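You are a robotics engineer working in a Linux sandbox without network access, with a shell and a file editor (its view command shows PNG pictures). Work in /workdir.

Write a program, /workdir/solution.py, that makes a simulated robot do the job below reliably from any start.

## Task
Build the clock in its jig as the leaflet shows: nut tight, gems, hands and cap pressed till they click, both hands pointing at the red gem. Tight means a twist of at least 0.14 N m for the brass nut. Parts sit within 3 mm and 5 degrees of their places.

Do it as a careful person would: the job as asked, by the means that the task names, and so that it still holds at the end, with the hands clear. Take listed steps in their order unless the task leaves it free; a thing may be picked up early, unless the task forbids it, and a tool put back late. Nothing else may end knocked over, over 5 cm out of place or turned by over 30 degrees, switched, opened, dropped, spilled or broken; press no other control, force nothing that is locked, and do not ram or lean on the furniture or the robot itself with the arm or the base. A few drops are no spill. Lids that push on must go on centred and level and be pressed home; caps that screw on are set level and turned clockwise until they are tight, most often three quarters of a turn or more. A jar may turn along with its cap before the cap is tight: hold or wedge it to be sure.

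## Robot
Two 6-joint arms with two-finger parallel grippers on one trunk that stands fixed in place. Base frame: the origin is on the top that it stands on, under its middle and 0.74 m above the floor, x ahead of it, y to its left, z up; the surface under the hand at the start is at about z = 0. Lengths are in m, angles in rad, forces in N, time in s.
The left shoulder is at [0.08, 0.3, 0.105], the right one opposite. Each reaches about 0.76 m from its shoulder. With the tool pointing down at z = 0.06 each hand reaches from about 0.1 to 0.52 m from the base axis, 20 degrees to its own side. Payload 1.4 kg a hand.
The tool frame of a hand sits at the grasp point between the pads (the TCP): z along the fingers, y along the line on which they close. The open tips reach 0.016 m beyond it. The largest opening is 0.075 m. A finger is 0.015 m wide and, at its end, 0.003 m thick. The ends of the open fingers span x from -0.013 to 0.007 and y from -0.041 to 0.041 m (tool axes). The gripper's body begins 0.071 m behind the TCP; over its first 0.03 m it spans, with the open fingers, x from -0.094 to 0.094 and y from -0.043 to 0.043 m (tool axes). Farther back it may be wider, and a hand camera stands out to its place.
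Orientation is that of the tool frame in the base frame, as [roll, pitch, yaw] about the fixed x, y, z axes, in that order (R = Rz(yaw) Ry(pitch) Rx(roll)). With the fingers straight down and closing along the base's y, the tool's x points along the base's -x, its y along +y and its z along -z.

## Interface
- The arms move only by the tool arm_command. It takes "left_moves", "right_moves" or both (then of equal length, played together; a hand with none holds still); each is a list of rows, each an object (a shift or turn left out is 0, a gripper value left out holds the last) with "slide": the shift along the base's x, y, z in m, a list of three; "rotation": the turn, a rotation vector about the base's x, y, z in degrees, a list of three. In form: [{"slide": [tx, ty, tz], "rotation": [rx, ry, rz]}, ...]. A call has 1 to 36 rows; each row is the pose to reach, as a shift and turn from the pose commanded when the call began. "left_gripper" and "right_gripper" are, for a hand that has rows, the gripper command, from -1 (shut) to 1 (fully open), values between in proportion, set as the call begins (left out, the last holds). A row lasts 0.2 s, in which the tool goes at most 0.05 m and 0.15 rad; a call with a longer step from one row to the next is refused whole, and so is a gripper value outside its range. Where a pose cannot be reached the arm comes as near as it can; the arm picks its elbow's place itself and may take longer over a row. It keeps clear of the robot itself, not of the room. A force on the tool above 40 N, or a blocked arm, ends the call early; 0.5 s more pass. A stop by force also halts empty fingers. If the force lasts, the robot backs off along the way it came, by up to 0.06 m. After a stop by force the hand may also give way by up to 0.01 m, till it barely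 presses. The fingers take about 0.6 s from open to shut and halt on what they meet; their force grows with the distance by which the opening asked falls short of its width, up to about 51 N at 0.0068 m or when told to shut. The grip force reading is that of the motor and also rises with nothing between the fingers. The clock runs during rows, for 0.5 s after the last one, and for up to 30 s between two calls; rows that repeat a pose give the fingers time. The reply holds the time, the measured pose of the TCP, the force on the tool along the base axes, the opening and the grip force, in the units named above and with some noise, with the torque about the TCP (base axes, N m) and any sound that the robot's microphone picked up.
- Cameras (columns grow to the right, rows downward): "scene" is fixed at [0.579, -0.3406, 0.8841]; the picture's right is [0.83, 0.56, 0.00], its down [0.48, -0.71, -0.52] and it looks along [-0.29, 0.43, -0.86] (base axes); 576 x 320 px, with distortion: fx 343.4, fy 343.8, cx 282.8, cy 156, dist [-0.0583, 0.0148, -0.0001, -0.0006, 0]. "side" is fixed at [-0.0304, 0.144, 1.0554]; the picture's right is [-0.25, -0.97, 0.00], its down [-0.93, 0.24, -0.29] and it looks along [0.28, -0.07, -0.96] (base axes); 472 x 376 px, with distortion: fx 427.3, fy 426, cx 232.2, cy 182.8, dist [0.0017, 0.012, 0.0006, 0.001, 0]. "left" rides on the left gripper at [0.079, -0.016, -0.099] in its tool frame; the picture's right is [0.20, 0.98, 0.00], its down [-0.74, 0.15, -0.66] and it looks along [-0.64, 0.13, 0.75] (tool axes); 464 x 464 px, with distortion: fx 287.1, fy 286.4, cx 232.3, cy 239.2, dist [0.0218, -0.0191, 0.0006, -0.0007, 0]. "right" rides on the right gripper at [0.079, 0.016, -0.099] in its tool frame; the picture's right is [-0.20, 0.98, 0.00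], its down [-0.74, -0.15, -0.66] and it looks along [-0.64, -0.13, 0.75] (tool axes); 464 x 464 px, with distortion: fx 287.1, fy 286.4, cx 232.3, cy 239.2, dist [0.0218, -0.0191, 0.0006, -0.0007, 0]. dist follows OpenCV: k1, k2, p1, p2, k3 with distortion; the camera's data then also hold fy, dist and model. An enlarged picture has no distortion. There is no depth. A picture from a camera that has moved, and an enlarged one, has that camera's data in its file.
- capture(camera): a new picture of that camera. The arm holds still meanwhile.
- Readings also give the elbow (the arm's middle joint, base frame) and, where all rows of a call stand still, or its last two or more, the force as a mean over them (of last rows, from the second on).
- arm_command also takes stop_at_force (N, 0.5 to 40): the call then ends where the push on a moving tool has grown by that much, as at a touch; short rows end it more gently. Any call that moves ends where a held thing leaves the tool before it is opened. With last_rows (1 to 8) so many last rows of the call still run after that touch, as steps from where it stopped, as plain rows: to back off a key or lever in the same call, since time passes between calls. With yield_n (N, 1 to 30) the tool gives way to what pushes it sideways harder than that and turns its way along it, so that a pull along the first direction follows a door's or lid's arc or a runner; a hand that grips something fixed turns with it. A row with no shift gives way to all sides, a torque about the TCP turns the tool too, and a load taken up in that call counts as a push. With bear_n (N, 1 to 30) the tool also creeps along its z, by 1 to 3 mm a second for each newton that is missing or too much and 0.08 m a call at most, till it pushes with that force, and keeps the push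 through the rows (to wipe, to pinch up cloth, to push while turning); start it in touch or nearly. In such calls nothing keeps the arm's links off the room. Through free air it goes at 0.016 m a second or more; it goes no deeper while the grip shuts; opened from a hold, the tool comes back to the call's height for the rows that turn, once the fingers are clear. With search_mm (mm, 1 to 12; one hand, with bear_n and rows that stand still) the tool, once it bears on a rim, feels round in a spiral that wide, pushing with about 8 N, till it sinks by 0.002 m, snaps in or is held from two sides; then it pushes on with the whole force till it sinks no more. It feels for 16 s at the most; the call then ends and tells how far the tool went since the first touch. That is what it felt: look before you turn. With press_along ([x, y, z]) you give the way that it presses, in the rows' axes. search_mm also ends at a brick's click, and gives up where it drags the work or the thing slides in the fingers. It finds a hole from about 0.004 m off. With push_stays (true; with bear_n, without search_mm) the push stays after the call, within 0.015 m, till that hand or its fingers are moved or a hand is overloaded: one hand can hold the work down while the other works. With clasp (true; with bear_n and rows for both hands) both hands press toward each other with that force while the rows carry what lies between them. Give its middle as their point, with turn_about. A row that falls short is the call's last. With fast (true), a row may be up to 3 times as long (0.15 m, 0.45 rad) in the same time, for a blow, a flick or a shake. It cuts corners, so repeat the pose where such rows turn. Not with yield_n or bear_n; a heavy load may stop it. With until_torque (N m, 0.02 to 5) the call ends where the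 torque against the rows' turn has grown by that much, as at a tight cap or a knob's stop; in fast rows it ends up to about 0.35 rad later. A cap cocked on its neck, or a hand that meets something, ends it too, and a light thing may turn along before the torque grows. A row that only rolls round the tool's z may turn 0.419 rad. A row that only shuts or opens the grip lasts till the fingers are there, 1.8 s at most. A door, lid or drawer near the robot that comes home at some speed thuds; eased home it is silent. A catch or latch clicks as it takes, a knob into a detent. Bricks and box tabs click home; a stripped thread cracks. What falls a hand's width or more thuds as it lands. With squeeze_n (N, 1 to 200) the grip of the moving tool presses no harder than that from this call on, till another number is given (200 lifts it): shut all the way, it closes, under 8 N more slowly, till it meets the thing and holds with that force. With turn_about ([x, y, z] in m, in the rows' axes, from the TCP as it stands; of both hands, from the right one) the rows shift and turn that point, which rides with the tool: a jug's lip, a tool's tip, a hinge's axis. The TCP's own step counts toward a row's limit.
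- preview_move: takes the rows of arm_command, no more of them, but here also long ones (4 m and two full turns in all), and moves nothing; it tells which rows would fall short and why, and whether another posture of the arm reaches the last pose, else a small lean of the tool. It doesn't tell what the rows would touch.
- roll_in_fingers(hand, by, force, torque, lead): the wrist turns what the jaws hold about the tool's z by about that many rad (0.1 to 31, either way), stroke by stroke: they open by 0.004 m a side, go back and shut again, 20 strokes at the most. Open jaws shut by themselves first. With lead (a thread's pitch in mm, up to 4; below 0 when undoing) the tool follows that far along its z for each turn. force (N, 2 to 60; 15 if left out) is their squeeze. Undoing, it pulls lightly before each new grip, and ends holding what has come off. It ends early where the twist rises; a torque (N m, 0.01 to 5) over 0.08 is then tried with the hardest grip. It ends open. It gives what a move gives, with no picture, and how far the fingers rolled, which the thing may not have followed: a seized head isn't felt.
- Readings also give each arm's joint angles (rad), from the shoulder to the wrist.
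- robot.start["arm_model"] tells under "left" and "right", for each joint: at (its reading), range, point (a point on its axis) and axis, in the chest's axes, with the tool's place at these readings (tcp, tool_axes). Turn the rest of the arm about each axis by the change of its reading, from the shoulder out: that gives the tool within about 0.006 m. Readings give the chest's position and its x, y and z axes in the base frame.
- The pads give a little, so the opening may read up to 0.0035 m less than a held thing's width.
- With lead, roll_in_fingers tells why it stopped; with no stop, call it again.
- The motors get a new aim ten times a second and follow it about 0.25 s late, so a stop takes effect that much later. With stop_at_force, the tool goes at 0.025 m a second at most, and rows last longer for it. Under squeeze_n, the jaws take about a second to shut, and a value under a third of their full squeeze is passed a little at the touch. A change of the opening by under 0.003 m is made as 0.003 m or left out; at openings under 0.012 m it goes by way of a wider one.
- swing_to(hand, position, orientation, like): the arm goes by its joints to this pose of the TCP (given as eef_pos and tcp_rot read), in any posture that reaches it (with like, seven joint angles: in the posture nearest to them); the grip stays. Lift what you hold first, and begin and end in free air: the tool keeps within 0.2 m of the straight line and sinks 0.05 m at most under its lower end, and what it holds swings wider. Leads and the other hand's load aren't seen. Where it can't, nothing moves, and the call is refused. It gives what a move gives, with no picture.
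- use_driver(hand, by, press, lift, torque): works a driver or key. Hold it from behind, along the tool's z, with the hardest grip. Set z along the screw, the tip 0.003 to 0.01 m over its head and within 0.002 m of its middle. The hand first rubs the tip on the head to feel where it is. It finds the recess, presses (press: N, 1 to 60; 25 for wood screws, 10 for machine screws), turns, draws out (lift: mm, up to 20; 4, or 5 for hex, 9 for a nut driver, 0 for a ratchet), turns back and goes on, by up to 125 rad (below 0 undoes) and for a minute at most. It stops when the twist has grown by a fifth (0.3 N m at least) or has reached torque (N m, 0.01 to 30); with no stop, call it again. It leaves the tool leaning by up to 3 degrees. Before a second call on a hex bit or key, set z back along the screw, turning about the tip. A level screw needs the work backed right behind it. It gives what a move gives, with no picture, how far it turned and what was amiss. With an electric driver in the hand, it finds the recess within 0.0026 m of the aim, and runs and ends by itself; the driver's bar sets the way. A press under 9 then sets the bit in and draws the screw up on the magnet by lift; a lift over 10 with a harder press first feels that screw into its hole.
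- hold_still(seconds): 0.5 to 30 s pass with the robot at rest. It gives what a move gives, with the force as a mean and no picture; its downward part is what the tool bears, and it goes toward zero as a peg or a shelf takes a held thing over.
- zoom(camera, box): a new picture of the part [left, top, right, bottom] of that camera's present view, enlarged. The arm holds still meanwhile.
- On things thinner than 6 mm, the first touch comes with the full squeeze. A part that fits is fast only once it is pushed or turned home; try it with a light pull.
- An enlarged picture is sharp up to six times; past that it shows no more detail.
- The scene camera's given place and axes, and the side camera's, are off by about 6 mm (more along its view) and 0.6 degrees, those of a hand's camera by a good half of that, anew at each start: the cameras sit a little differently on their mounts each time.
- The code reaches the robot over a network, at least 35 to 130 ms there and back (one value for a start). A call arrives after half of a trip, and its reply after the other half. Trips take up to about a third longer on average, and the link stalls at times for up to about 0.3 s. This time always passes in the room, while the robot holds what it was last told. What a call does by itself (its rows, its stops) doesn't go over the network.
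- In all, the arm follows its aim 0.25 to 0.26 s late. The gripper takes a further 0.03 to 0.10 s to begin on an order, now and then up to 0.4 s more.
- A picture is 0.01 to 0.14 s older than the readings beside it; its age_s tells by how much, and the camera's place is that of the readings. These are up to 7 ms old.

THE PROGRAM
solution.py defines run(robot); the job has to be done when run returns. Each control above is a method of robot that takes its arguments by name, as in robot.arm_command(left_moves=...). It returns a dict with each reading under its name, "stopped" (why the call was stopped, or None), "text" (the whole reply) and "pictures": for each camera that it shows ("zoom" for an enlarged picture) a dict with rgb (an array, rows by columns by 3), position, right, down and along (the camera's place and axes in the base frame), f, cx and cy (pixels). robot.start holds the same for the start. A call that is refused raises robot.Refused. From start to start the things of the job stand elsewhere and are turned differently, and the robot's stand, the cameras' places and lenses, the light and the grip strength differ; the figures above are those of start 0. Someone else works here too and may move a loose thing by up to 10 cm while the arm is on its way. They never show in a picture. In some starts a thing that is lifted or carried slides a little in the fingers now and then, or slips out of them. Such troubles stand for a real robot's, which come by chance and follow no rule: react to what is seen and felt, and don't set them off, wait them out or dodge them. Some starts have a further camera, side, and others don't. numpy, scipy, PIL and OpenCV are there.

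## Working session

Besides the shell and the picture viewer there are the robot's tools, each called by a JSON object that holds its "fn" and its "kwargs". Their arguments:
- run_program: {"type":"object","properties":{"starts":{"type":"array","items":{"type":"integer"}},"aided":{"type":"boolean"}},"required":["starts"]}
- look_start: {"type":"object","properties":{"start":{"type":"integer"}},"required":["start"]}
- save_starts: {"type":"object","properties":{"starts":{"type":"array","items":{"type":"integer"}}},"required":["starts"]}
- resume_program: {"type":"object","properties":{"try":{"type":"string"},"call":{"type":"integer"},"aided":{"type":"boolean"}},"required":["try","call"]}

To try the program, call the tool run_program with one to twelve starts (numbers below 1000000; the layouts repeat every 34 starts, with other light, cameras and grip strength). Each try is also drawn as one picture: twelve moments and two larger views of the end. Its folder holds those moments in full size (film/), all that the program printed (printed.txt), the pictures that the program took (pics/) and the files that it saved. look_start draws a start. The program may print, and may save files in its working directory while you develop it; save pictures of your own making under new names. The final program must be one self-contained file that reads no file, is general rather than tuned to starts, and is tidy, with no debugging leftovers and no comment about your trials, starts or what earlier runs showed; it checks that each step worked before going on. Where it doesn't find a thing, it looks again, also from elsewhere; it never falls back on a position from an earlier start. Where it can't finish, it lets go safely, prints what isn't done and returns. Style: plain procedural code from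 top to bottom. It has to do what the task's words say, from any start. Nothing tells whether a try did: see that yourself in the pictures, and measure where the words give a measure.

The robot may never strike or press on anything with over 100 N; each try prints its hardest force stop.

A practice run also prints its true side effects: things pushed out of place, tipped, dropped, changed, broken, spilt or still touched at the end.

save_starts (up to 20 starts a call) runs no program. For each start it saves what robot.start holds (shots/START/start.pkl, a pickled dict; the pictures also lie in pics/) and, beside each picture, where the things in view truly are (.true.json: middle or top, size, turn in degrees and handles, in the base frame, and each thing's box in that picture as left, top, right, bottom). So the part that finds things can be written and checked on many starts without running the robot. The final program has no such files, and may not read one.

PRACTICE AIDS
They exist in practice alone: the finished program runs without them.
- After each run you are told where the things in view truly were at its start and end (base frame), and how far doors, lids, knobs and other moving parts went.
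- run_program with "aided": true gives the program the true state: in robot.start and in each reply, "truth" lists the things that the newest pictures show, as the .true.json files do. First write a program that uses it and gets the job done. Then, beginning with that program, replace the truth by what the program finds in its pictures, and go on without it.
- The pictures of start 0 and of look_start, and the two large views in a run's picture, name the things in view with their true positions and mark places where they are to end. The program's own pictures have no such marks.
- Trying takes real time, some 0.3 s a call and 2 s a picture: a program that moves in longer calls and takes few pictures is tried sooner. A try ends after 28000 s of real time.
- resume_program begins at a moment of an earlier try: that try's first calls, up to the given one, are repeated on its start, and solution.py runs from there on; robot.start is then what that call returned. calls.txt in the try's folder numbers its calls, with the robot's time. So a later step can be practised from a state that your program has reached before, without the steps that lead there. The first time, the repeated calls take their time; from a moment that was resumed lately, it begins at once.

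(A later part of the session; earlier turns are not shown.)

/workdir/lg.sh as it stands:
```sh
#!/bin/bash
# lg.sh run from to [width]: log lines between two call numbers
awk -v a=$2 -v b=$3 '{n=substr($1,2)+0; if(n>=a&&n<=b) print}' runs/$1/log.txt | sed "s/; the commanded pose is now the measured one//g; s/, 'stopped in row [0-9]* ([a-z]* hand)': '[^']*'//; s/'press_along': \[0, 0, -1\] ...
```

{"fn": "run_program", "kwargs": {"starts": [0,1,2,3,6,9,14,16,19,20,25,27]}}

```text
start 0: the program ran to its end; ended at 2502 s after 829 calls; force stops 0; side effects: none; picture: runs/031_start0/film.png
truly, at the start (base frame, m): clock movement middle [0.172, 0.071, 0.027], turned -88.0 degrees; rubber washer middle [0.422, -0.035, 0.02], turned -90.0 degrees; clock dial middle [0.325, 0.429, 0.032], turned -76.0 degrees; steel washer middle [0.422, -0.085, 0.019], turned -90.0 degrees; brass nut middle [0.422, -0.135, 0.022], turned -90.0 degrees; hour hand middle [0.482, -0.048, 0.022], turned 180.0 degrees; minute hand middle [0.482, -0.158, 0.022], turned -180.0 degrees; centre cap middle [0.407, -0.207, 0.014], turned -137.0 degrees; green gem middle [0.292, -0.085, 0.017], turned -90.0 degrees; pink gem middle [0.332, -0.125, 0.017], turned -90.0 degrees; blue gem middle [0.171, -0.041, 0.008], turned 39.0 degrees; green gem middle [0.365, -0.231, 0.008], turned 16.0 degrees; pink gem middle [0.319, -0.276, 0.008], turned -114.0 degrees; blue gem middle [0.332, -0.085, 0.017], turned -90.0 degrees; green gem middle [0.252, -0.125, 0.017], turned -90.0 degrees; pink gem middle [0.292, -0.045, 0.017], turned -90.0 degrees
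truly, at the end (base frame, m): clock movement middle [0.331, 0.13, 0.047], turned -90.0 degrees; rubber washer middle [0.422, -0.035, 0.02], turned -90.0 degrees; clock dial middle [0.325, 0.429, 0.032], turned -76.0 degrees; steel washer middle [0.422, -0.085, 0.019], turned -90.0 degrees; brass nut middle [0.422, -0.135, 0.022], turned -90.0 degrees; hour hand middle [0.482, -0.048, 0.022], turned 180.0 degrees; minute hand middle [0.482, -0.158, 0.022], turned -180.0 degrees; centre cap middle [0.407, -0.207, 0.014], turned -137.0 degrees; green gem middle [0.292, -0.085, 0.017], turned -90.0 degrees; pink gem middle [0.332, -0.125, 0.017], turned -90.0 degrees; blue gem middle [0.171, -0.041, 0.008], turned 39.0 degrees; green gem middle [0.365, -0.231, 0.008], turned 16.0 degrees; pink gem middle [0.319, -0.276, 0.008], turned -114.0 degrees; blue gem middle [0.332, -0.085, 0.017], turned -90.0 degrees; green gem middle [0.252, -0.125, 0.017], turned -90.0 degrees; pink gem middle [0.292, -0.045, 0.017], turned -90.0 degrees
movement: the movement is not home
movement: no movement was found
movement: no movement was found
movement: no movement was found
movement: no movement was found
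Stopped, because the movement could not be set in.
Not done: movement, rubber washer, dial, steel washer, nut, red gem, blue gem, blue gem, blue gem, green gem, green gem, green gem, green gem, pink gem, pink gem, pink gem, pink gem, hour hand, minute hand, cap

start 1: the program ran to its end; ended at 849 s after 383 calls; force stops 0; side effects: none; picture: runs/031_start1/film.png
truly, at the start (base frame, m): clock movement middle [0.167, 0.146, 0.027], turned -105.0 degrees; rubber washer middle [0.424, -0.021, 0.02], turned -88.0 degrees; clock dial middle [0.296, 0.395, 0.032], turned -88.0 degrees; steel washer middle [0.426, -0.071, 0.019], turned -88.0 degrees; brass nut middle [0.428, -0.121, 0.022], turned -88.0 degrees; hour hand middle [0.485, -0.031, 0.022], turned -178.0 degrees; minute hand middle [0.488, -0.141, 0.022], turned -178.0 degrees; centre cap middle [0.381, -0.209, 0.006], turned -121.0 degrees; green gem middle [0.292, -0.085, 0.017], turned -90.0 degrees; pink gem middle [0.292, -0.165, 0.017], turned -40.0 degrees; blue gem middle [0.107, -0.036, 0.008], turned -141.0 degrees; green gem middle [0.105, -0.135, 0.008], turned 110.0 degrees; pink gem middle [0.201, -0.2, 0.008], turned -142.0 degrees; blue gem middle [0.332, -0.085, 0.017], turned -90.0 degrees; green gem middle [0.069, -0.082, 0.009], turned -137.0 degrees; pink gem middle [0.25, 0.004, 0.009], turned 159.0 degrees
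truly, at the end (base frame, m): clock movement middle [0.332, 0.131, 0.047], turned -90.0 degrees; rubber washer middle [0.338, 0.131, 0.038], turned -78.0 degrees; clock dial middle [0.338, 0.131, 0.042], turned -91.0 degrees; steel washer middle [0.338, 0.131, 0.045], turned -1.0 degrees; brass nut middle [0.338, 0.13, 0.05], turned -75.0 degrees; hour hand middle [0.485, -0.03, 0.022], turned -178.0 degrees; minute hand middle [0.489, -0.14, 0.022], turned -178.0 degrees; centre cap middle [0.381, -0.209, 0.006], turned -121.0 degrees; green gem middle [0.291, -0.084, 0.017], turned -90.0 degrees; pink gem middle [0.292, -0.164, 0.017], turned -40.0 degrees; blue gem middle [0.34, 0.207, 0.049], turned 56.0 degrees; green gem middle [0.105, -0.135, 0.008], turned 110.0 degrees; pink gem middle [0.201, -0.2, 0.008], turned -142.0 degrees; blue gem middle [0.336, 0.055, 0.049], turned -79.0 degrees; green gem middle [0.069, -0.082, 0.009], turned -137.0 degrees; pink gem middle [0.25, 0.004, 0.009], turned 159.0 degrees
blue gem: stopped in row 8 (right hand): the held thing left the tool; the commanded pose is now the measured one
blue gem: the blue gem lies where it cannot be gripped
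blue gem: the blue gem lies where it cannot be gripped
blue gem: the blue gem lies where it cannot be gripped
blue gem: the blue gem lies where it cannot be gripped
blue gem: the blue gem lies where it cannot be gripped
Stopped, because the blue gem could not be set in.
Not done: blue gem, green gem, green gem, green gem, green gem, pink gem, pink gem, pink gem, pink gem, hour hand, minute hand, cap

start 2: the program ran to its end; ended at 869 s after 434 calls; force stops 0; side effects: none; picture: runs/031_start2/film.png
truly, at the start (base frame, m): clock movement middle [0.193, 0.373, 0.027], turned 105.0 degrees; rubber washer middle [0.422, 0.065, 0.02], turned -90.0 degrees; clock dial middle [0.37, 0.524, 0.032], turned -97.0 degrees; steel washer middle [0.422, 0.015, 0.019], turned -90.0 degrees; brass nut middle [0.422, -0.035, 0.022], turned -90.0 degrees; hour hand middle [0.482, 0.052, 0.022], turned 180.0 degrees; minute hand middle [0.482, -0.058, 0.022], turned -180.0 degrees; centre cap middle [0.463, -0.159, 0.006], turned 12.0 degrees; green gem middle [0.292, 0.015, 0.017], turned -90.0 degrees; pink gem middle [0.375, -0.012, 0.008], turned 10.0 degrees; blue gem middle [0.035, 0.125, 0.008], turned 145.0 degrees; green gem middle [0.393, -0.185, 0.008], turned 167.0 degrees; pink gem middle [0.108, -0.022, 0.009], turned 142.0 degrees; blue gem middle [0.446, 0.126, 0.009], turned 24.0 degrees; green gem middle [0.165, 0.034, 0.009], turned -16.0 degrees; pink gem middle [0.292, 0.055, 0.017], turned -90.0 degrees
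truly, at the end (base frame, m): clock movement middle [0.331, 0.23, 0.047], turned -91.0 degrees; rubber washer middle [0.338, 0.23, 0.038], turned -163.0 degrees; clock dial middle [0.338, 0.23, 0.042], turned -90.0 degrees; steel washer middle [0.338, 0.231, 0.045], turned -49.0 degrees; brass nut middle [0.337, 0.23, 0.05], turned -81.0 degrees; hour hand middle [0.486, 0.053, 0.022], turned 179.0 degrees; minute hand middle [0.485, -0.057, 0.022], turned 179.0 degrees; centre cap middle [0.463, -0.159, 0.006], turned 12.0 degrees; green gem middle [0.299, 0.164, 0.049], turned -73.0 degrees; pink gem middle [0.375, -0.012, 0.008], turned 10.0 degrees; blue gem middle [0.338, 0.306, 0.049], turned -169.0 degrees; green gem middle [0.393, -0.185, 0.008], turned 167.0 degrees; pink gem middle [0.108, -0.022, 0.009], turned 142.0 degrees; blue gem middle [0.262, 0.23, 0.049], turned 95.0 degrees; green gem middle [0.376, 0.296, 0.049], turned 42.0 degrees; pink gem middle [0.292, 0.056, 0.017], turned -89.0 degrees
green gem: the green gem lies where it cannot be gripped
green gem: the green gem lies where it cannot be gripped
green gem: the green gem lies where it cannot be gripped
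green gem: the green gem lies where it cannot be gripped
green gem: the green gem lies where it cannot be gripped
Stopped, because the green gem could not be set in.
Not done: green gem, pink gem, pink gem, pink gem, pink gem, hour hand, minute hand, cap

start 3: the program ran to its end; ended at 1305 s after 702 calls; force stops 0; side effects: none; picture: runs/031_start3/film.png
truly, at the start (base frame, m): clock movement middle [0.485, 0.277, 0.027], turned 20.0 degrees; rubber washer middle [0.429, 0.036, 0.02], turned -92.0 degrees; clock dial middle [0.383, 0.532, 0.032], turned -97.0 degrees; steel washer middle [0.427, -0.014, 0.019], turned -92.0 degrees; brass nut middle [0.425, -0.064, 0.022], turned -92.0 degrees; hour hand middle [0.489, 0.021, 0.022], turned 178.0 degrees; minute hand middle [0.484, -0.089, 0.022], turned 178.0 degrees; centre cap middle [0.404, -0.176, 0.006], turned -19.0 degrees; green gem middle [0.292, 0.015, 0.017], turned -90.0 degrees; pink gem middle [0.365, -0.06, 0.008], turned -90.0 degrees; blue gem middle [0.137, 0.131, 0.008], turned -143.0 degrees; green gem middle [0.272, -0.152, 0.009], turned 118.0 degrees; pink gem middle [0.12, -0.01, 0.009], turned 163.0 degrees; blue gem middle [0.469, 0.099, 0.009], turned 16.0 degrees; green gem middle [0.24, -0.094, 0.009], turned 36.0 degrees; pink gem middle [0.204, 0.203, 0.009], turned -54.0 degrees
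truly, at the end (base frame, m): clock movement middle [0.332, 0.23, 0.047], turned -91.0 degrees; rubber washer middle [0.338, 0.23, 0.038], turned -66.0 degrees; clock dial middle [0.338, 0.23, 0.042], turned -90.0 degrees; steel washer middle [0.338, 0.23, 0.045], turned 179.0 degrees; brass nut middle [0.338, 0.23, 0.05], turned -81.0 degrees; hour hand middle [0.355, 0.229, 0.058], turned -92.0 degrees; minute hand middle [0.365, 0.23, 0.066], turned -90.0 degrees; centre cap middle [0.404, -0.176, 0.006], turned -19.0 degrees; green gem middle [0.272, 0.268, 0.049], turned -54.0 degrees; pink gem middle [0.404, 0.268, 0.049], turned 52.0 degrees; blue gem middle [0.338, 0.306, 0.049], turned -150.0 degrees; green gem middle [0.404, 0.192, 0.049], turned -16.0 degrees; pink gem middle [0.376, 0.164, 0.049], turned -164.0 degrees; blue gem middle [0.262, 0.23, 0.049], turned -90.0 degrees; green gem middle [0.3, 0.164, 0.049], turned 110.0 degrees; pink gem middle [0.272, 0.192, 0.049], turned -9.0 degrees
green gem: the green gem cannot reach its seat as it is held
green gem: the green gem cannot reach its seat as it is held
pink gem: something is in the way of the left hand
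cap: the cap lies where it cannot be gripped
cap: the cap lies where it cannot be gripped
cap: the cap lies where it cannot be gripped
cap: the cap lies where it cannot be gripped
cap: the cap lies where it cannot be gripped
Stopped, because the cap could not be set in.
Not done: cap

start 6: the program ran to its end; ended at 1215 s after 668 calls; force stops 0; side effects: none; picture: runs/031_start6/film.png
truly, at the start (base frame, m): clock movement middle [0.153, 0.512, 0.027], turned 107.0 degrees; rubber washer middle [0.422, 0.165, 0.02], turned -90.0 degrees; clock dial middle [0.365, 0.631, 0.032], turned -100.0 degrees; steel washer middle [0.422, 0.115, 0.019], turned -90.0 degrees; brass nut middle [0.422, 0.065, 0.022], turned -90.0 degrees; hour hand middle [0.482, 0.152, 0.022], turned 180.0 degrees; minute hand middle [0.482, 0.042, 0.022], turned -180.0 degrees; centre cap middle [0.375, -0.014, 0.006], turned 21.0 degrees; green gem middle [0.297, 0.121, 0.017], turned -93.0 degrees; pink gem middle [0.335, 0.079, 0.017], turned -93.0 degrees; blue gem middle [0.204, 0.145, 0.008], turned -58.0 degrees; green gem middle [0.287, -0.028, 0.008], turned -83.0 degrees; pink gem middle [0.204, -0.01, 0.008], turned -77.0 degrees; blue gem middle [0.337, 0.119, 0.017], turned -93.0 degrees; green gem middle [0.164, 0.197, 0.009], turned -102.0 degrees; pink gem middle [0.3, 0.161, 0.017], turned -93.0 degrees
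truly, at the end (base frame, m): clock movement middle [0.331, 0.331, 0.047], turned -91.0 degrees; rubber washer middle [0.337, 0.331, 0.038], turned -67.0 degrees; clock dial middle [0.337, 0.331, 0.042], turned -91.0 degrees; steel washer middle [0.337, 0.331, 0.045], turned 24.0 degrees; brass nut middle [0.337, 0.331, 0.05], turned 21.0 degrees; hour hand middle [0.354, 0.331, 0.058], turned -88.0 degrees; minute hand middle [0.364, 0.33, 0.066], turned -90.0 degrees; centre cap middle [0.337, 0.331, 0.076], turned 8.0 degrees; green gem middle [0.376, 0.396, 0.049], turned -45.0 degrees; pink gem middle [0.374, 0.265, 0.049], turned -62.0 degrees; blue gem middle [0.338, 0.407, 0.049], turned 49.0 degrees; green gem middle [0.272, 0.37, 0.049], turned 41.0 degrees; pink gem middle [0.3, 0.397, 0.049], turned 16.0 degrees; blue gem middle [0.336, 0.255, 0.049], turned -58.0 degrees; green gem middle [0.402, 0.292, 0.049], turned -113.0 degrees; pink gem middle [0.403, 0.368, 0.049], turned -69.0 degrees
The clock is built.

start 9: the program ran to its end; ended at 3501 s after 1124 calls; force stops 0; side effects: none; picture: runs/031_start9/film.png
truly, at the start (base frame, m): clock movement middle [0.144, 0.133, 0.027], turned 125.0 degrees; rubber washer middle [0.407, -0.094, 0.02], turned -81.0 degrees; clock dial middle [0.302, 0.401, 0.032], turned -67.0 degrees; steel washer middle [0.415, -0.143, 0.019], turned -81.0 degrees; brass nut middle [0.423, -0.192, 0.022], turned -81.0 degrees; hour hand middle [0.469, -0.097, 0.022], turned -171.0 degrees; minute hand middle [0.485, -0.206, 0.022], turned -171.0 degrees; centre cap middle [0.398, -0.279, 0.006], turned 83.0 degrees; green gem middle [0.191, -0.089, 0.008], turned -38.0 degrees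; pink gem middle [0.332, -0.125, 0.017], turned -90.0 degrees; blue gem middle [0.133, 0.006, 0.008], turned -49.0 degrees; green gem middle [0.152, -0.089, 0.009], turned 90.0 degrees; pink gem middle [0.215, -0.216, 0.009], turned -174.0 degrees; blue gem middle [0.332, -0.085, 0.017], turned -90.0 degrees; green gem middle [0.171, -0.164, 0.009], turned 78.0 degrees; pink gem middle [0.207, -0.001, 0.009], turned 90.0 degrees
truly, at the end (base frame, m): clock movement middle [0.331, 0.13, 0.047], turned -90.0 degrees; clock dial middle [0.337, 0.129, 0.042], turned -89.0 degrees; steel washer middle [0.337, 0.13, 0.045], turned -60.0 degrees; brass nut middle [0.33, 0.114, 0.049], turned -6.0 degrees; hour hand middle [0.469, -0.096, 0.022], turned -172.0 degrees; minute hand middle [0.485, -0.205, 0.022], turned -171.0 degrees; green gem middle [0.191, -0.089, 0.008], turned -38.0 degrees; pink gem middle [0.332, -0.125, 0.017], turned -90.0 degrees; blue gem middle [0.133, 0.006, 0.008], turned -49.0 degrees; green gem middle [0.152, -0.089, 0.009], turned 90.0 degrees; pink gem middle [0.215, -0.216, 0.009], turned -174.0 degrees; blue gem middle [0.332, -0.085, 0.017], turned -90.0 degrees; green gem middle [0.171, -0.164, 0.009], turned 78.0 degrees; pink gem middle [0.207, -0.001, 0.009], turned 90.0 degrees; blue gem middle [0.294, -0.226, 0.009], turned -59.0 degrees; green gem middle [0.335, -0.011, 0.009], turned -81.0 degrees
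nut: the nut is not home
nut: no nut was found
nut: no nut was found
nut: no nut was found
nut: no nut was found
Stopped, because the nut could not be set in.
Not done: nut, red gem, blue gem, blue gem, blue gem, green gem, green gem, green gem, green gem, pink gem, pink gem, pink gem, pink gem, hour hand, minute hand, cap

start 14: the program ran to its end; ended at 219 s after 69 calls; force stops 0; side effects: none; picture: runs/031_start14/film.png
truly, at the start (base frame, m): clock movement middle [0.135, 0.194, 0.027], turned -179.0 degrees; rubber washer middle [0.41, -0.051, 0.02], turned -88.0 degrees; clock dial middle [0.384, 0.398, 0.032], turned -121.0 degrees; steel washer middle [0.412, -0.101, 0.019], turned -88.0 degrees; brass nut middle [0.414, -0.151, 0.022], turned -88.0 degrees; hour hand middle [0.471, -0.062, 0.022], turned -178.0 degrees; minute hand middle [0.475, -0.171, 0.022], turned -178.0 degrees; centre cap middle [0.382, -0.187, 0.006], turned 75.0 degrees; green gem middle [0.292, -0.085, 0.017], turned -90.0 degrees; pink gem middle [0.332, -0.125, 0.017], turned -90.0 degrees; blue gem middle [0.098, 0.053, 0.008], turned 115.0 degrees; green gem middle [0.202, -0.137, 0.008], turned -21.0 degrees; pink gem middle [0.212, -0.187, 0.009], turned -162.0 degrees; blue gem middle [0.38, -0.066, 0.009], turned 88.0 degrees; green gem middle [0.11, -0.017, 0.009], turned 35.0 degrees; pink gem middle [0.199, 0.007, 0.009], turned 94.0 degrees
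truly, at the end (base frame, m): clock movement middle [0.135, 0.194, 0.027], turned -179.0 degrees; rubber washer middle [0.41, -0.051, 0.02], turned -88.0 degrees; clock dial middle [0.384, 0.398, 0.032], turned -121.0 degrees; steel washer middle [0.412, -0.101, 0.019], turned -88.0 degrees; brass nut middle [0.414, -0.151, 0.022], turned -88.0 degrees; hour hand middle [0.471, -0.062, 0.022], turned -178.0 degrees; minute hand middle [0.475, -0.171, 0.022], turned -178.0 degrees; centre cap middle [0.382, -0.187, 0.006], turned 75.0 degrees; green gem middle [0.292, -0.085, 0.017], turned -90.0 degrees; pink gem middle [0.332, -0.125, 0.017], turned -90.0 degrees; blue gem middle [0.098, 0.053, 0.008], turned 115.0 degrees; green gem middle [0.202, -0.137, 0.008], turned -21.0 degrees; pink gem middle [0.212, -0.187, 0.009], turned -162.0 degrees; blue gem middle [0.38, -0.066, 0.009], turned 88.0 degrees; green gem middle [0.11, -0.017, 0.009], turned 35.0 degrees; pink gem middle [0.199, 0.007, 0.009], turned 94.0 degrees
movement: the right hand does not get to its aim
movement: the right hand does not get to its aim
movement: the right hand does not get to its aim
movement: the right hand does not get to its aim
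movement: the right hand does not get to its aim
Stopped, because the movement could not be set in.
Not done: movement, rubber washer, dial, steel washer, nut, red gem, blue gem, blue gem, blue gem, green gem, green gem, green gem, green gem, pink gem, pink gem, pink gem, pink gem, hour hand, minute hand, cap

start 16: the program ran to its end; ended at 846 s after 394 calls; force stops 0; side effects: none; picture: runs/031_start16/film.png
truly, at the start (base frame, m): clock movement middle [0.178, 0.168, 0.027], turned 27.0 degrees; rubber washer middle [0.422, 0.015, 0.02], turned -90.0 degrees; clock dial middle [0.34, 0.478, 0.032], turned -116.0 degrees; steel washer middle [0.422, -0.035, 0.019], turned -90.0 degrees; brass nut middle [0.422, -0.085, 0.022], turned -90.0 degrees; hour hand middle [0.482, 0.002, 0.022], turned 180.0 degrees; minute hand middle [0.482, -0.108, 0.022], turned -180.0 degrees; centre cap middle [0.385, -0.213, 0.006], turned -88.0 degrees; green gem middle [0.292, -0.035, 0.017], turned -90.0 degrees; pink gem middle [0.332, -0.075, 0.017], turned -90.0 degrees; blue gem middle [0.227, 0.073, 0.008], turned 82.0 degrees; green gem middle [0.186, -0.149, 0.008], turned 107.0 degrees; pink gem middle [0.243, -0.2, 0.008], turned -24.0 degrees; blue gem middle [0.332, -0.035, 0.017], turned -90.0 degrees; green gem middle [0.087, -0.004, 0.009], turned 113.0 degrees; pink gem middle [0.239, 0.057, 0.008], turned 171.0 degrees
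truly, at the end (base frame, m): clock movement middle [0.331, 0.18, 0.047], turned -91.0 degrees; rubber washer middle [0.338, 0.18, 0.038], turned -82.0 degrees; clock dial middle [0.337, 0.18, 0.042], turned -90.0 degrees; steel washer middle [0.337, 0.181, 0.045], turned 172.0 degrees; brass nut middle [0.337, 0.18, 0.05], turned -125.0 degrees; hour hand middle [0.482, 0.002, 0.022], turned -180.0 degrees; minute hand middle [0.482, -0.108, 0.022], turned -180.0 degrees; centre cap middle [0.385, -0.213, 0.006], turned -88.0 degrees; green gem middle [0.292, -0.035, 0.017], turned -90.0 degrees; pink gem middle [0.332, -0.075, 0.017], turned -90.0 degrees; blue gem middle [0.227, 0.073, 0.008], turned 82.0 degrees; green gem middle [0.186, -0.149, 0.008], turned 107.0 degrees; pink gem middle [0.243, -0.2, 0.008], turned -24.0 degrees; blue gem middle [0.338, 0.256, 0.049], turned -147.0 degrees; green gem middle [0.087, -0.004, 0.009], turned 113.0 degrees; pink gem middle [0.239, 0.054, 0.008], turned -8.0 degrees
blue gem: something is in the way of the left hand
blue gem: something is in the way of the left hand
blue gem: something is in the way of the left hand
blue gem: something is in the way of the left hand
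blue gem: something is in the way of the left hand
Stopped, because the blue gem could not be set in.
Not done: blue gem, green gem, green gem, green gem, green gem, pink gem, pink gem, pink gem, pink gem, hour hand, minute hand, cap

start 19: the program ran to its end; ended at 1272 s after 609 calls; force stops 0; side effects: none; picture: runs/031_start19/film.png
truly, at the start (base frame, m): clock movement middle [0.146, 0.217, 0.027], turned 163.0 degrees; rubber washer middle [0.422, -0.135, 0.02], turned -90.0 degrees; clock dial middle [0.399, 0.236, 0.032], turned -94.0 degrees; steel washer middle [0.422, -0.185, 0.019], turned -90.0 degrees; brass nut middle [0.422, -0.235, 0.022], turned -90.0 degrees; hour hand middle [0.482, -0.148, 0.022], turned 180.0 degrees; minute hand middle [0.482, -0.258, 0.022], turned -180.0 degrees; centre cap middle [0.414, -0.351, 0.006], turned -165.0 degrees; green gem middle [0.38, -0.163, 0.008], turned 6.0 degrees; pink gem middle [0.362, -0.268, 0.008], turned -142.0 degrees; blue gem middle [0.174, -0.051, 0.008], turned -168.0 degrees; green gem middle [0.292, -0.265, 0.017], turned -90.0 degrees; pink gem middle [0.172, -0.125, 0.009], turned 20.0 degrees; blue gem middle [0.332, -0.185, 0.017], turned -90.0 degrees; green gem middle [0.252, -0.225, 0.017], turned -90.0 degrees; pink gem middle [0.306, -0.098, 0.009], turned 60.0 degrees
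truly, at the end (base frame, m): clock movement middle [0.33, 0.03, 0.047], turned -90.0 degrees; rubber washer middle [0.336, 0.03, 0.038], turned -59.0 degrees; clock dial middle [0.336, 0.031, 0.042], turned -90.0 degrees; steel washer middle [0.337, 0.031, 0.045], turned -121.0 degrees; brass nut middle [0.336, 0.03, 0.05], turned -150.0 degrees; hour hand middle [0.483, -0.147, 0.022], turned 180.0 degrees; minute hand middle [0.482, -0.257, 0.022], turned 180.0 degrees; centre cap middle [0.414, -0.351, 0.006], turned -165.0 degrees; green gem middle [0.375, 0.096, 0.049], turned 73.0 degrees; pink gem middle [0.362, -0.268, 0.008], turned -142.0 degrees; blue gem middle [0.337, 0.107, 0.049], turned -136.0 degrees; green gem middle [0.298, -0.035, 0.049], turned -38.0 degrees; pink gem middle [0.27, -0.007, 0.049], turned 21.0 degrees; blue gem middle [0.336, -0.045, 0.049], turned -42.0 degrees; green gem middle [0.271, 0.069, 0.049], turned -157.0 degrees; pink gem middle [0.299, 0.097, 0.049], turned 70.0 degrees
blue gem: the blue gem does not find its way in
pink gem: the pink gem lies where it cannot be gripped
pink gem: the pink gem lies where it cannot be gripped
pink gem: the pink gem lies where it cannot be gripped
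pink gem: the pink gem lies where it cannot be gripped
pink gem: the pink gem lies where it cannot be gripped
Stopped, because the pink gem could not be set in.
Not done: pink gem, hour hand, minute hand, cap

start 20: the program ran to its end; ended at 1323 s after 708 calls; force stops 1, the hardest at 40 N; side effects: none; picture: runs/031_start20/film.png
truly, at the start (base frame, m): clock movement middle [0.237, 0.345, 0.027], turned -39.0 degrees; rubber washer middle [0.432, -0.036, 0.02], turned -91.0 degrees; clock dial middle [0.419, 0.325, 0.032], turned -86.0 degrees; steel washer middle [0.431, -0.086, 0.019], turned -91.0 degrees; brass nut middle [0.43, -0.136, 0.022], turned -91.0 degrees; hour hand middle [0.492, -0.05, 0.022], turned 179.0 degrees; minute hand middle [0.49, -0.16, 0.022], turned 179.0 degrees; centre cap middle [0.417, -0.263, 0.006], turned -9.0 degrees; green gem middle [0.204, -0.073, 0.017], turned -86.0 degrees; pink gem middle [0.247, -0.11, 0.017], turned -86.0 degrees; blue gem middle [0.162, -0.035, 0.017], turned -86.0 degrees; green gem middle [0.21, -0.153, 0.017], turned -86.0 degrees; pink gem middle [0.17, -0.155, 0.017], turned -86.0 degrees; blue gem middle [0.244, -0.07, 0.017], turned -86.0 degrees; green gem middle [0.167, -0.115, 0.017], turned -86.0 degrees; pink gem middle [0.343, -0.037, 0.008], turned -172.0 degrees
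truly, at the end (base frame, m): clock movement middle [0.331, 0.13, 0.047], turned -91.0 degrees; rubber washer middle [0.338, 0.13, 0.038], turned -79.0 degrees; clock dial middle [0.337, 0.13, 0.042], turned -90.0 degrees; steel washer middle [0.337, 0.13, 0.045], turned 150.0 degrees; brass nut middle [0.337, 0.13, 0.05], turned -73.0 degrees; hour hand middle [0.355, 0.13, 0.058], turned -89.0 degrees; minute hand middle [0.365, 0.13, 0.066], turned -90.0 degrees; centre cap middle [0.337, 0.13, 0.076], turned 44.0 degrees; green gem middle [0.271, 0.167, 0.049], turned -112.0 degrees; pink gem middle [0.376, 0.064, 0.049], turned -54.0 degrees; blue gem middle [0.261, 0.129, 0.049], turned -93.0 degrees; green gem middle [0.403, 0.092, 0.049], turned 106.0 degrees; pink gem middle [0.403, 0.168, 0.049], turned -43.0 degrees; blue gem middle [0.337, 0.206, 0.049], turned -116.0 degrees; green gem middle [0.375, 0.196, 0.049], turned -145.0 degrees; pink gem middle [0.299, 0.195, 0.049], turned 179.0 degrees
green gem: the green gem does not find its way in
pink gem: the pink gem does not find its way in
The clock is built.

start 25: the program crashed; ended at 3485 s after 1259 calls; force stops 0; side effects: none; picture: runs/031_start25/film.png
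truly, at the start (base frame, m): clock movement middle [0.215, 0.437, 0.027], turned -13.0 degrees; rubber washer middle [0.412, 0.051, 0.02], turned -87.0 degrees; clock dial middle [0.385, 0.483, 0.032], turned -85.0 degrees; steel washer middle [0.414, 0.001, 0.019], turned -87.0 degrees; brass nut middle [0.417, -0.049, 0.022], turned -87.0 degrees; hour hand middle [0.472, 0.041, 0.022], turned -177.0 degrees; minute hand middle [0.478, -0.069, 0.022], turned -177.0 degrees; centre cap middle [0.395, -0.174, 0.006], turned 134.0 degrees; green gem middle [0.292, 0.015, 0.017], turned -90.0 degrees; pink gem middle [0.23, -0.141, 0.008], turned 114.0 degrees; blue gem middle [0.252, 0.055, 0.017], turned -90.0 degrees; green gem middle [0.384, -0.072, 0.008], turned 107.0 degrees; pink gem middle [0.243, -0.124, 0.008], turned 25.0 degrees; blue gem middle [0.332, 0.015, 0.017], turned -90.0 degrees; green gem middle [0.273, -0.128, 0.008], turned -6.0 degrees; pink gem middle [0.051, 0.133, 0.009], turned -78.0 degrees
truly, at the end (base frame, m): clock movement middle [0.331, 0.23, 0.047], turned -92.0 degrees; rubber washer middle [0.337, 0.23, 0.038], turned -161.0 degrees; clock dial middle [0.337, 0.23, 0.042], turned -92.0 degrees; steel washer middle [0.337, 0.23, 0.045], turned -103.0 degrees; brass nut middle [0.337, 0.23, 0.05], turned -48.0 degrees; hour hand middle [0.474, 0.041, 0.022], turned -177.0 degrees; minute hand middle [0.48, -0.069, 0.022], turned -177.0 degrees; centre cap middle [0.395, -0.174, 0.006], turned 134.0 degrees; green gem middle [0.292, 0.015, 0.017], turned -90.0 degrees; pink gem middle [0.23, -0.141, 0.008], turned 114.0 degrees; blue gem middle [0.252, 0.055, 0.017], turned -90.0 degrees; green gem middle [0.384, -0.072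, 0.008], turned 107.0 degrees; pink gem middle [0.243, -0.124, 0.008], turned 25.0 degrees; blue gem middle [0.332, 0.015, 0.017], turned -90.0 degrees; green gem middle [0.273, -0.128, 0.008], turned -6.0 degrees; pink gem middle [0.051, 0.133, 0.009], turned -78.0 degrees
red gem: no red gem was found
red gem: no red gem was found
red gem: no red gem was found
red gem: no red gem was found
Traceback (most recent call last):
  File "solution.py", line 2090, in run
    do(left_to_do[0])
    ~~^^^^^^^^^^^^^^^
  File "solution.py", line 2062, in do
    install(item, step_for(item))
    ~~~~~~~^^^^^^^^^^^^^^^^^^^^^^
  File "solution.py", line 1793, in install
    return set_in(holding["left"] or holding["right"] or fetch(kind, step), step)
                                                         ~~~~~^^^^^^^^^^^^
  File "solution.py", line 1504, in fetch
    find_another(kinds)
    ~~~~~~~~~~~~^^^^^^^
  File "solution.py", line 1495, in find_another
    if not search(kinds, near, spacing=0.26):
           ~~~~~~^^^^^^^^^^^^^^^^^^^^^^^^^^^
  File "solution.py", line 1134, in search
    views = list(filter(None, [look_from_above(hand, spot)]))
                               ~~~~~~~~~~~~~~~^^^^^^^^^^^^
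  File "solution.py", line 1110, in look_from_above
    travel(hand, T)
    ~~~~~~^^^^^^^^^
  File "solution.py", line 746, in travel
    follow(hand, joint_way(hand, best[1]) or [T])
    ~~~~~~^^^^^^^^^^^^^^^^^^^^^^^^^^^^^^^^^^^^^^^
  File "solution.py", line 307, in follow
    reply = command(hand, [difference(T, way[first]) for T in way[first + 1:first + 37]], **options)
  File "solution.py", line 287, in command
    reply = call("arm_command", **{hand + "_moves": rows}, **options)
  File "solution.py", line 2112, in call
    if time.time()-T1[0]>globals().get('LIMIT',4200): log('TIMEOUT'); raise SystemError('out of real time')
                                                                      ^^^^^^^^^^^^^^^^^^^^^^^^^^^^^^^^^^^^^
SystemError: out of real time

start 27: the program crashed; ended at 3269 s after 1300 calls; force stops 0; side effects: none; picture: runs/031_start27/film.png
truly, at the start (base frame, m): clock movement middle [0.182, 0.203, 0.027], turned 83.0 degrees; rubber washer middle [0.423, -0.091, 0.02], turned -66.0 degrees; clock dial middle [0.352, 0.416, 0.032], turned -91.0 degrees; steel washer middle [0.443, -0.137, 0.019], turned -66.0 degrees; brass nut middle [0.463, -0.183, 0.022], turned -66.0 degrees; hour hand middle [0.483, -0.078, 0.022], turned -156.0 degrees; minute hand middle [0.527, -0.179, 0.022], turned -156.0 degrees; centre cap middle [0.366, -0.19, 0.006], turned 61.0 degrees; green gem middle [0.292, -0.085, 0.017], turned -90.0 degrees; pink gem middle [0.332, -0.125, 0.017], turned -90.0 degrees; blue gem middle [0.157, -0.021, 0.008], turned -159.0 degrees; green gem middle [0.359, -0.231, 0.008], turned 119.0 degrees; pink gem middle [0.121, -0.15, 0.008], turned -161.0 degrees; blue gem middle [0.332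, -0.085, 0.017], turned -90.0 degrees; green gem middle [0.209, -0.164, 0.009], turned 81.0 degrees; pink gem middle [0.233, 0.009, 0.008], turned -117.0 degrees
truly, at the end (base frame, m): rubber washer middle [0.337, 0.13, 0.038], turned -37.0 degrees; clock dial middle [0.337, 0.129, 0.042], turned -89.0 degrees; brass nut middle [0.338, 0.13, 0.05], turned -19.0 degrees; hour hand middle [0.484, -0.077, 0.022], turned -157.0 degrees; minute hand middle [0.528, -0.178, 0.022], turned -157.0 degrees; centre cap middle [0.366, -0.19, 0.006], turned 61.0 degrees; green gem middle [0.271, 0.166, 0.049], turned 35.0 degrees; pink gem middle [0.272, 0.09, 0.049], turned -60.0 degrees; blue gem middle [0.337, 0.205, 0.049], turned 18.0 degrees; green gem middle [0.404, 0.092, 0.049], turned 60.0 degrees; pink gem middle [0.376, 0.063, 0.049], turned -27.0 degrees; blue gem middle [0.338, 0.053, 0.049], turned -75.0 degrees; green gem middle [0.3, 0.063, 0.049], turned 62.0 degrees; pink gem middle [0.206, 0.018, -0.009], turned 54.0 degrees; blue gem middle [0.261, 0.128, 0.049], turned -59.0 degrees; green gem middle [0.375, 0.195, 0.049], turned 48.0 degrees
green gem: the green gem does not find its way in
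pink gem: no pink gem was found
pink gem: no pink gem was found
pink gem: no pink gem was found
Traceback (most recent call last):
  File "solution.py", line 2090, in run
    do(left_to_do[0])
    ~~^^^^^^^^^^^^^^^
  File "solution.py", line 2062, in do
    install(item, step_for(item))
    ~~~~~~~^^^^^^^^^^^^^^^^^^^^^^
  File "solution.py", line 1793, in install
    return set_in(holding["left"] or holding["right"] or fetch(kind, step), step)
                                                         ~~~~~^^^^^^^^^^^^
  File "solution.py", line 1504, in fetch
    find_another(kinds)
    ~~~~~~~~~~~~^^^^^^^
  File "solution.py", line 1490, in find_another
    if search(kinds, near, surveyed if "movement" in kinds else ()):
       ~~~~~~^^^^^^^^^^^^^^^^^^^^^^^^^^^^^^^^^^^^^^^^^^^^^^^^^^^^^^
  File "solution.py", line 1134, in search
    views = list(filter(None, [look_from_above(hand, spot)]))
                               ~~~~~~~~~~~~~~~^^^^^^^^^^^^
  File "solution.py", line 1110, in look_from_above
    travel(hand, T)
    ~~~~~~^^^^^^^^^
  File "solution.py", line 746, in travel
    follow(hand, joint_way(hand, best[1]) or [T])
    ~~~~~~^^^^^^^^^^^^^^^^^^^^^^^^^^^^^^^^^^^^^^^
  File "solution.py", line 307, in follow
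    reply = command(hand, [difference(T, way[first]) for T in way[first + 1:first + 37]], **options)
  File "solution.py", line 287, in command
    reply = call("arm_command", **{hand + "_moves": rows}, **options)
  File "solution.py", line 2112, in call
    if time.time()-T1[0]>globals().get('LIMIT',4200): log('TIMEOUT'); raise SystemError('out of real time')
                                                                      ^^^^^^^^^^^^^^^^^^^^^^^^^^^^^^^^^^^^^
SystemError: out of real time
```

```bash
cd /workdir; for r in 27 25; do n=$(grep -a "\] lay " runs/031_start$r/log.txt | tail -1 | cut -d' ' -f1 | tr -d '['); echo "== $r $n"; ./lg.sh 031_start$r $((n-14)) $((n+14)) 190 | grep -v "search"; done; cat g2.py | head -20
```

```text
== 27 561
[549 1763s] host dial q 0.48 r[0.1,0.0,0.9] s[2.0,-1.0,0.2]
[550 1764s] lies pink gem (0.5 -0.9 3.0 y-2.2 t1.3) 0.67 0.63
[550 1764s] placed True
[550 1764s] CHECKPOINT pink gem
[550 1764s] plan pink gem (221.4 14.5 8.0 y-35.4 t89.9) right (231.1 9.4 18.4 y-28.0 t145.1) lean -55.0 direct False 2.27 gap 31.0
[553 1768s] inspect right pink gem (220.6 14.9 8.6 y58.5 t89.7) q 0.63 s 0.75 moved [-0.8,0.4,0.6] sunk -0.62
[557 1772s] arrived True r[0.1,-0.3,-0.1] s[0.8,-0.3,0.5]
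[558 1775s] gap pink gem 7 15.4
[559 1776s] gap pink gem 200 14.8
[561 1778s] in hand pink gem q 0.81 s 0.29 r[-0.0,-0.6,-0.1] s[-0.3,0.1,1.0] [0.4,0.1,12.6]
[561 1778s] lay (186.2 17.6 18.6 y159.4 t150.0) (181.3 19.5 4.2 y163.4 t20.5)
[565 1792s] in hand pink gem q 0.71 s 0.66 r[-0.2,-0.6,0.2] s[-0.1,-0.0,0.1] [0.3,0.1,12.7]
[569 1798s] inspect failed pink gem None
[570 1801s] inspect failed pink gem None
== 25 267
[254 1017s] CHECKPOINT nut
[254 1018s] plan red gem (174.6 -14.1 8.0 y-14.9 t89.9) right (183.1 -14.2 19.7 y179.8 t160.1) lean 70.0 direct False 2.49 gap 31.0
[260 1028s] inspect right red gem (171.7 -15.1 8.8 y-173.2 t92.2) q 0.7 s 0.76 moved [-2.9,-1.0,0.6] sunk -0.49
[263 1031s] arrived True r[-0.1,-0.3,-0.1] s[0.4,-0.5,-0.8]
[264 1033s] gap red gem 7 15.5
[265 1034s] gap red gem 200 14.6
[267 1036s] in hand red gem q 0.73 s 0.67 r[-0.2,-0.1,0.6] s[-0.7,0.1,-1.1] [-1.1,0.0,12.0]
[267 1036s] lay (177.4 -6.5 17.6 y-111.8 t150.0) (179.0 -2.4 4.7 y67.8 t39.6)
[270 1044s] in hand red gem q 0.51 s 0.22 r[-0.0,0.1,-0.0] s[-0.1,-0.0,0.2] [-1.3,0.0,12.2]
[274 1050s] inspect failed red gem None
[275 1053s] inspect failed red gem None
from vis import *
run=sys.argv[1]; a,b=int(sys.argv[2]),int(sys.argv[3]); R=state(run,a)
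for c in R.calls[:a-1]:
    if isinstance(c[2],dict): take_readings(c[2])
for k in range(a,b+1):
    c=R.calls[k-1]
    if not isinstance(c[2],dict): print(k,c); continue
    take_readings(c[2])
    if c[0]=='arm_command':
        h='left' if 'left_moves' in c[1] else 'right'; rows=c[1][h+'_moves']
        print(k,h[0],len(rows),(np.array(rows[-1]['slide'])/MM).round(1),{x:y for x,y in c[1].items() if 'moves' not in x and x!='press_along'},where(tool(h)),c[2][h+'_contact_force'],c[2][h+'_wrist_torque'],round(gap_of(h)/MM,1),c[2].get('heard') or '',(c[2]['stopped'] or '')[:60])
    else: print(k,c[0])
```

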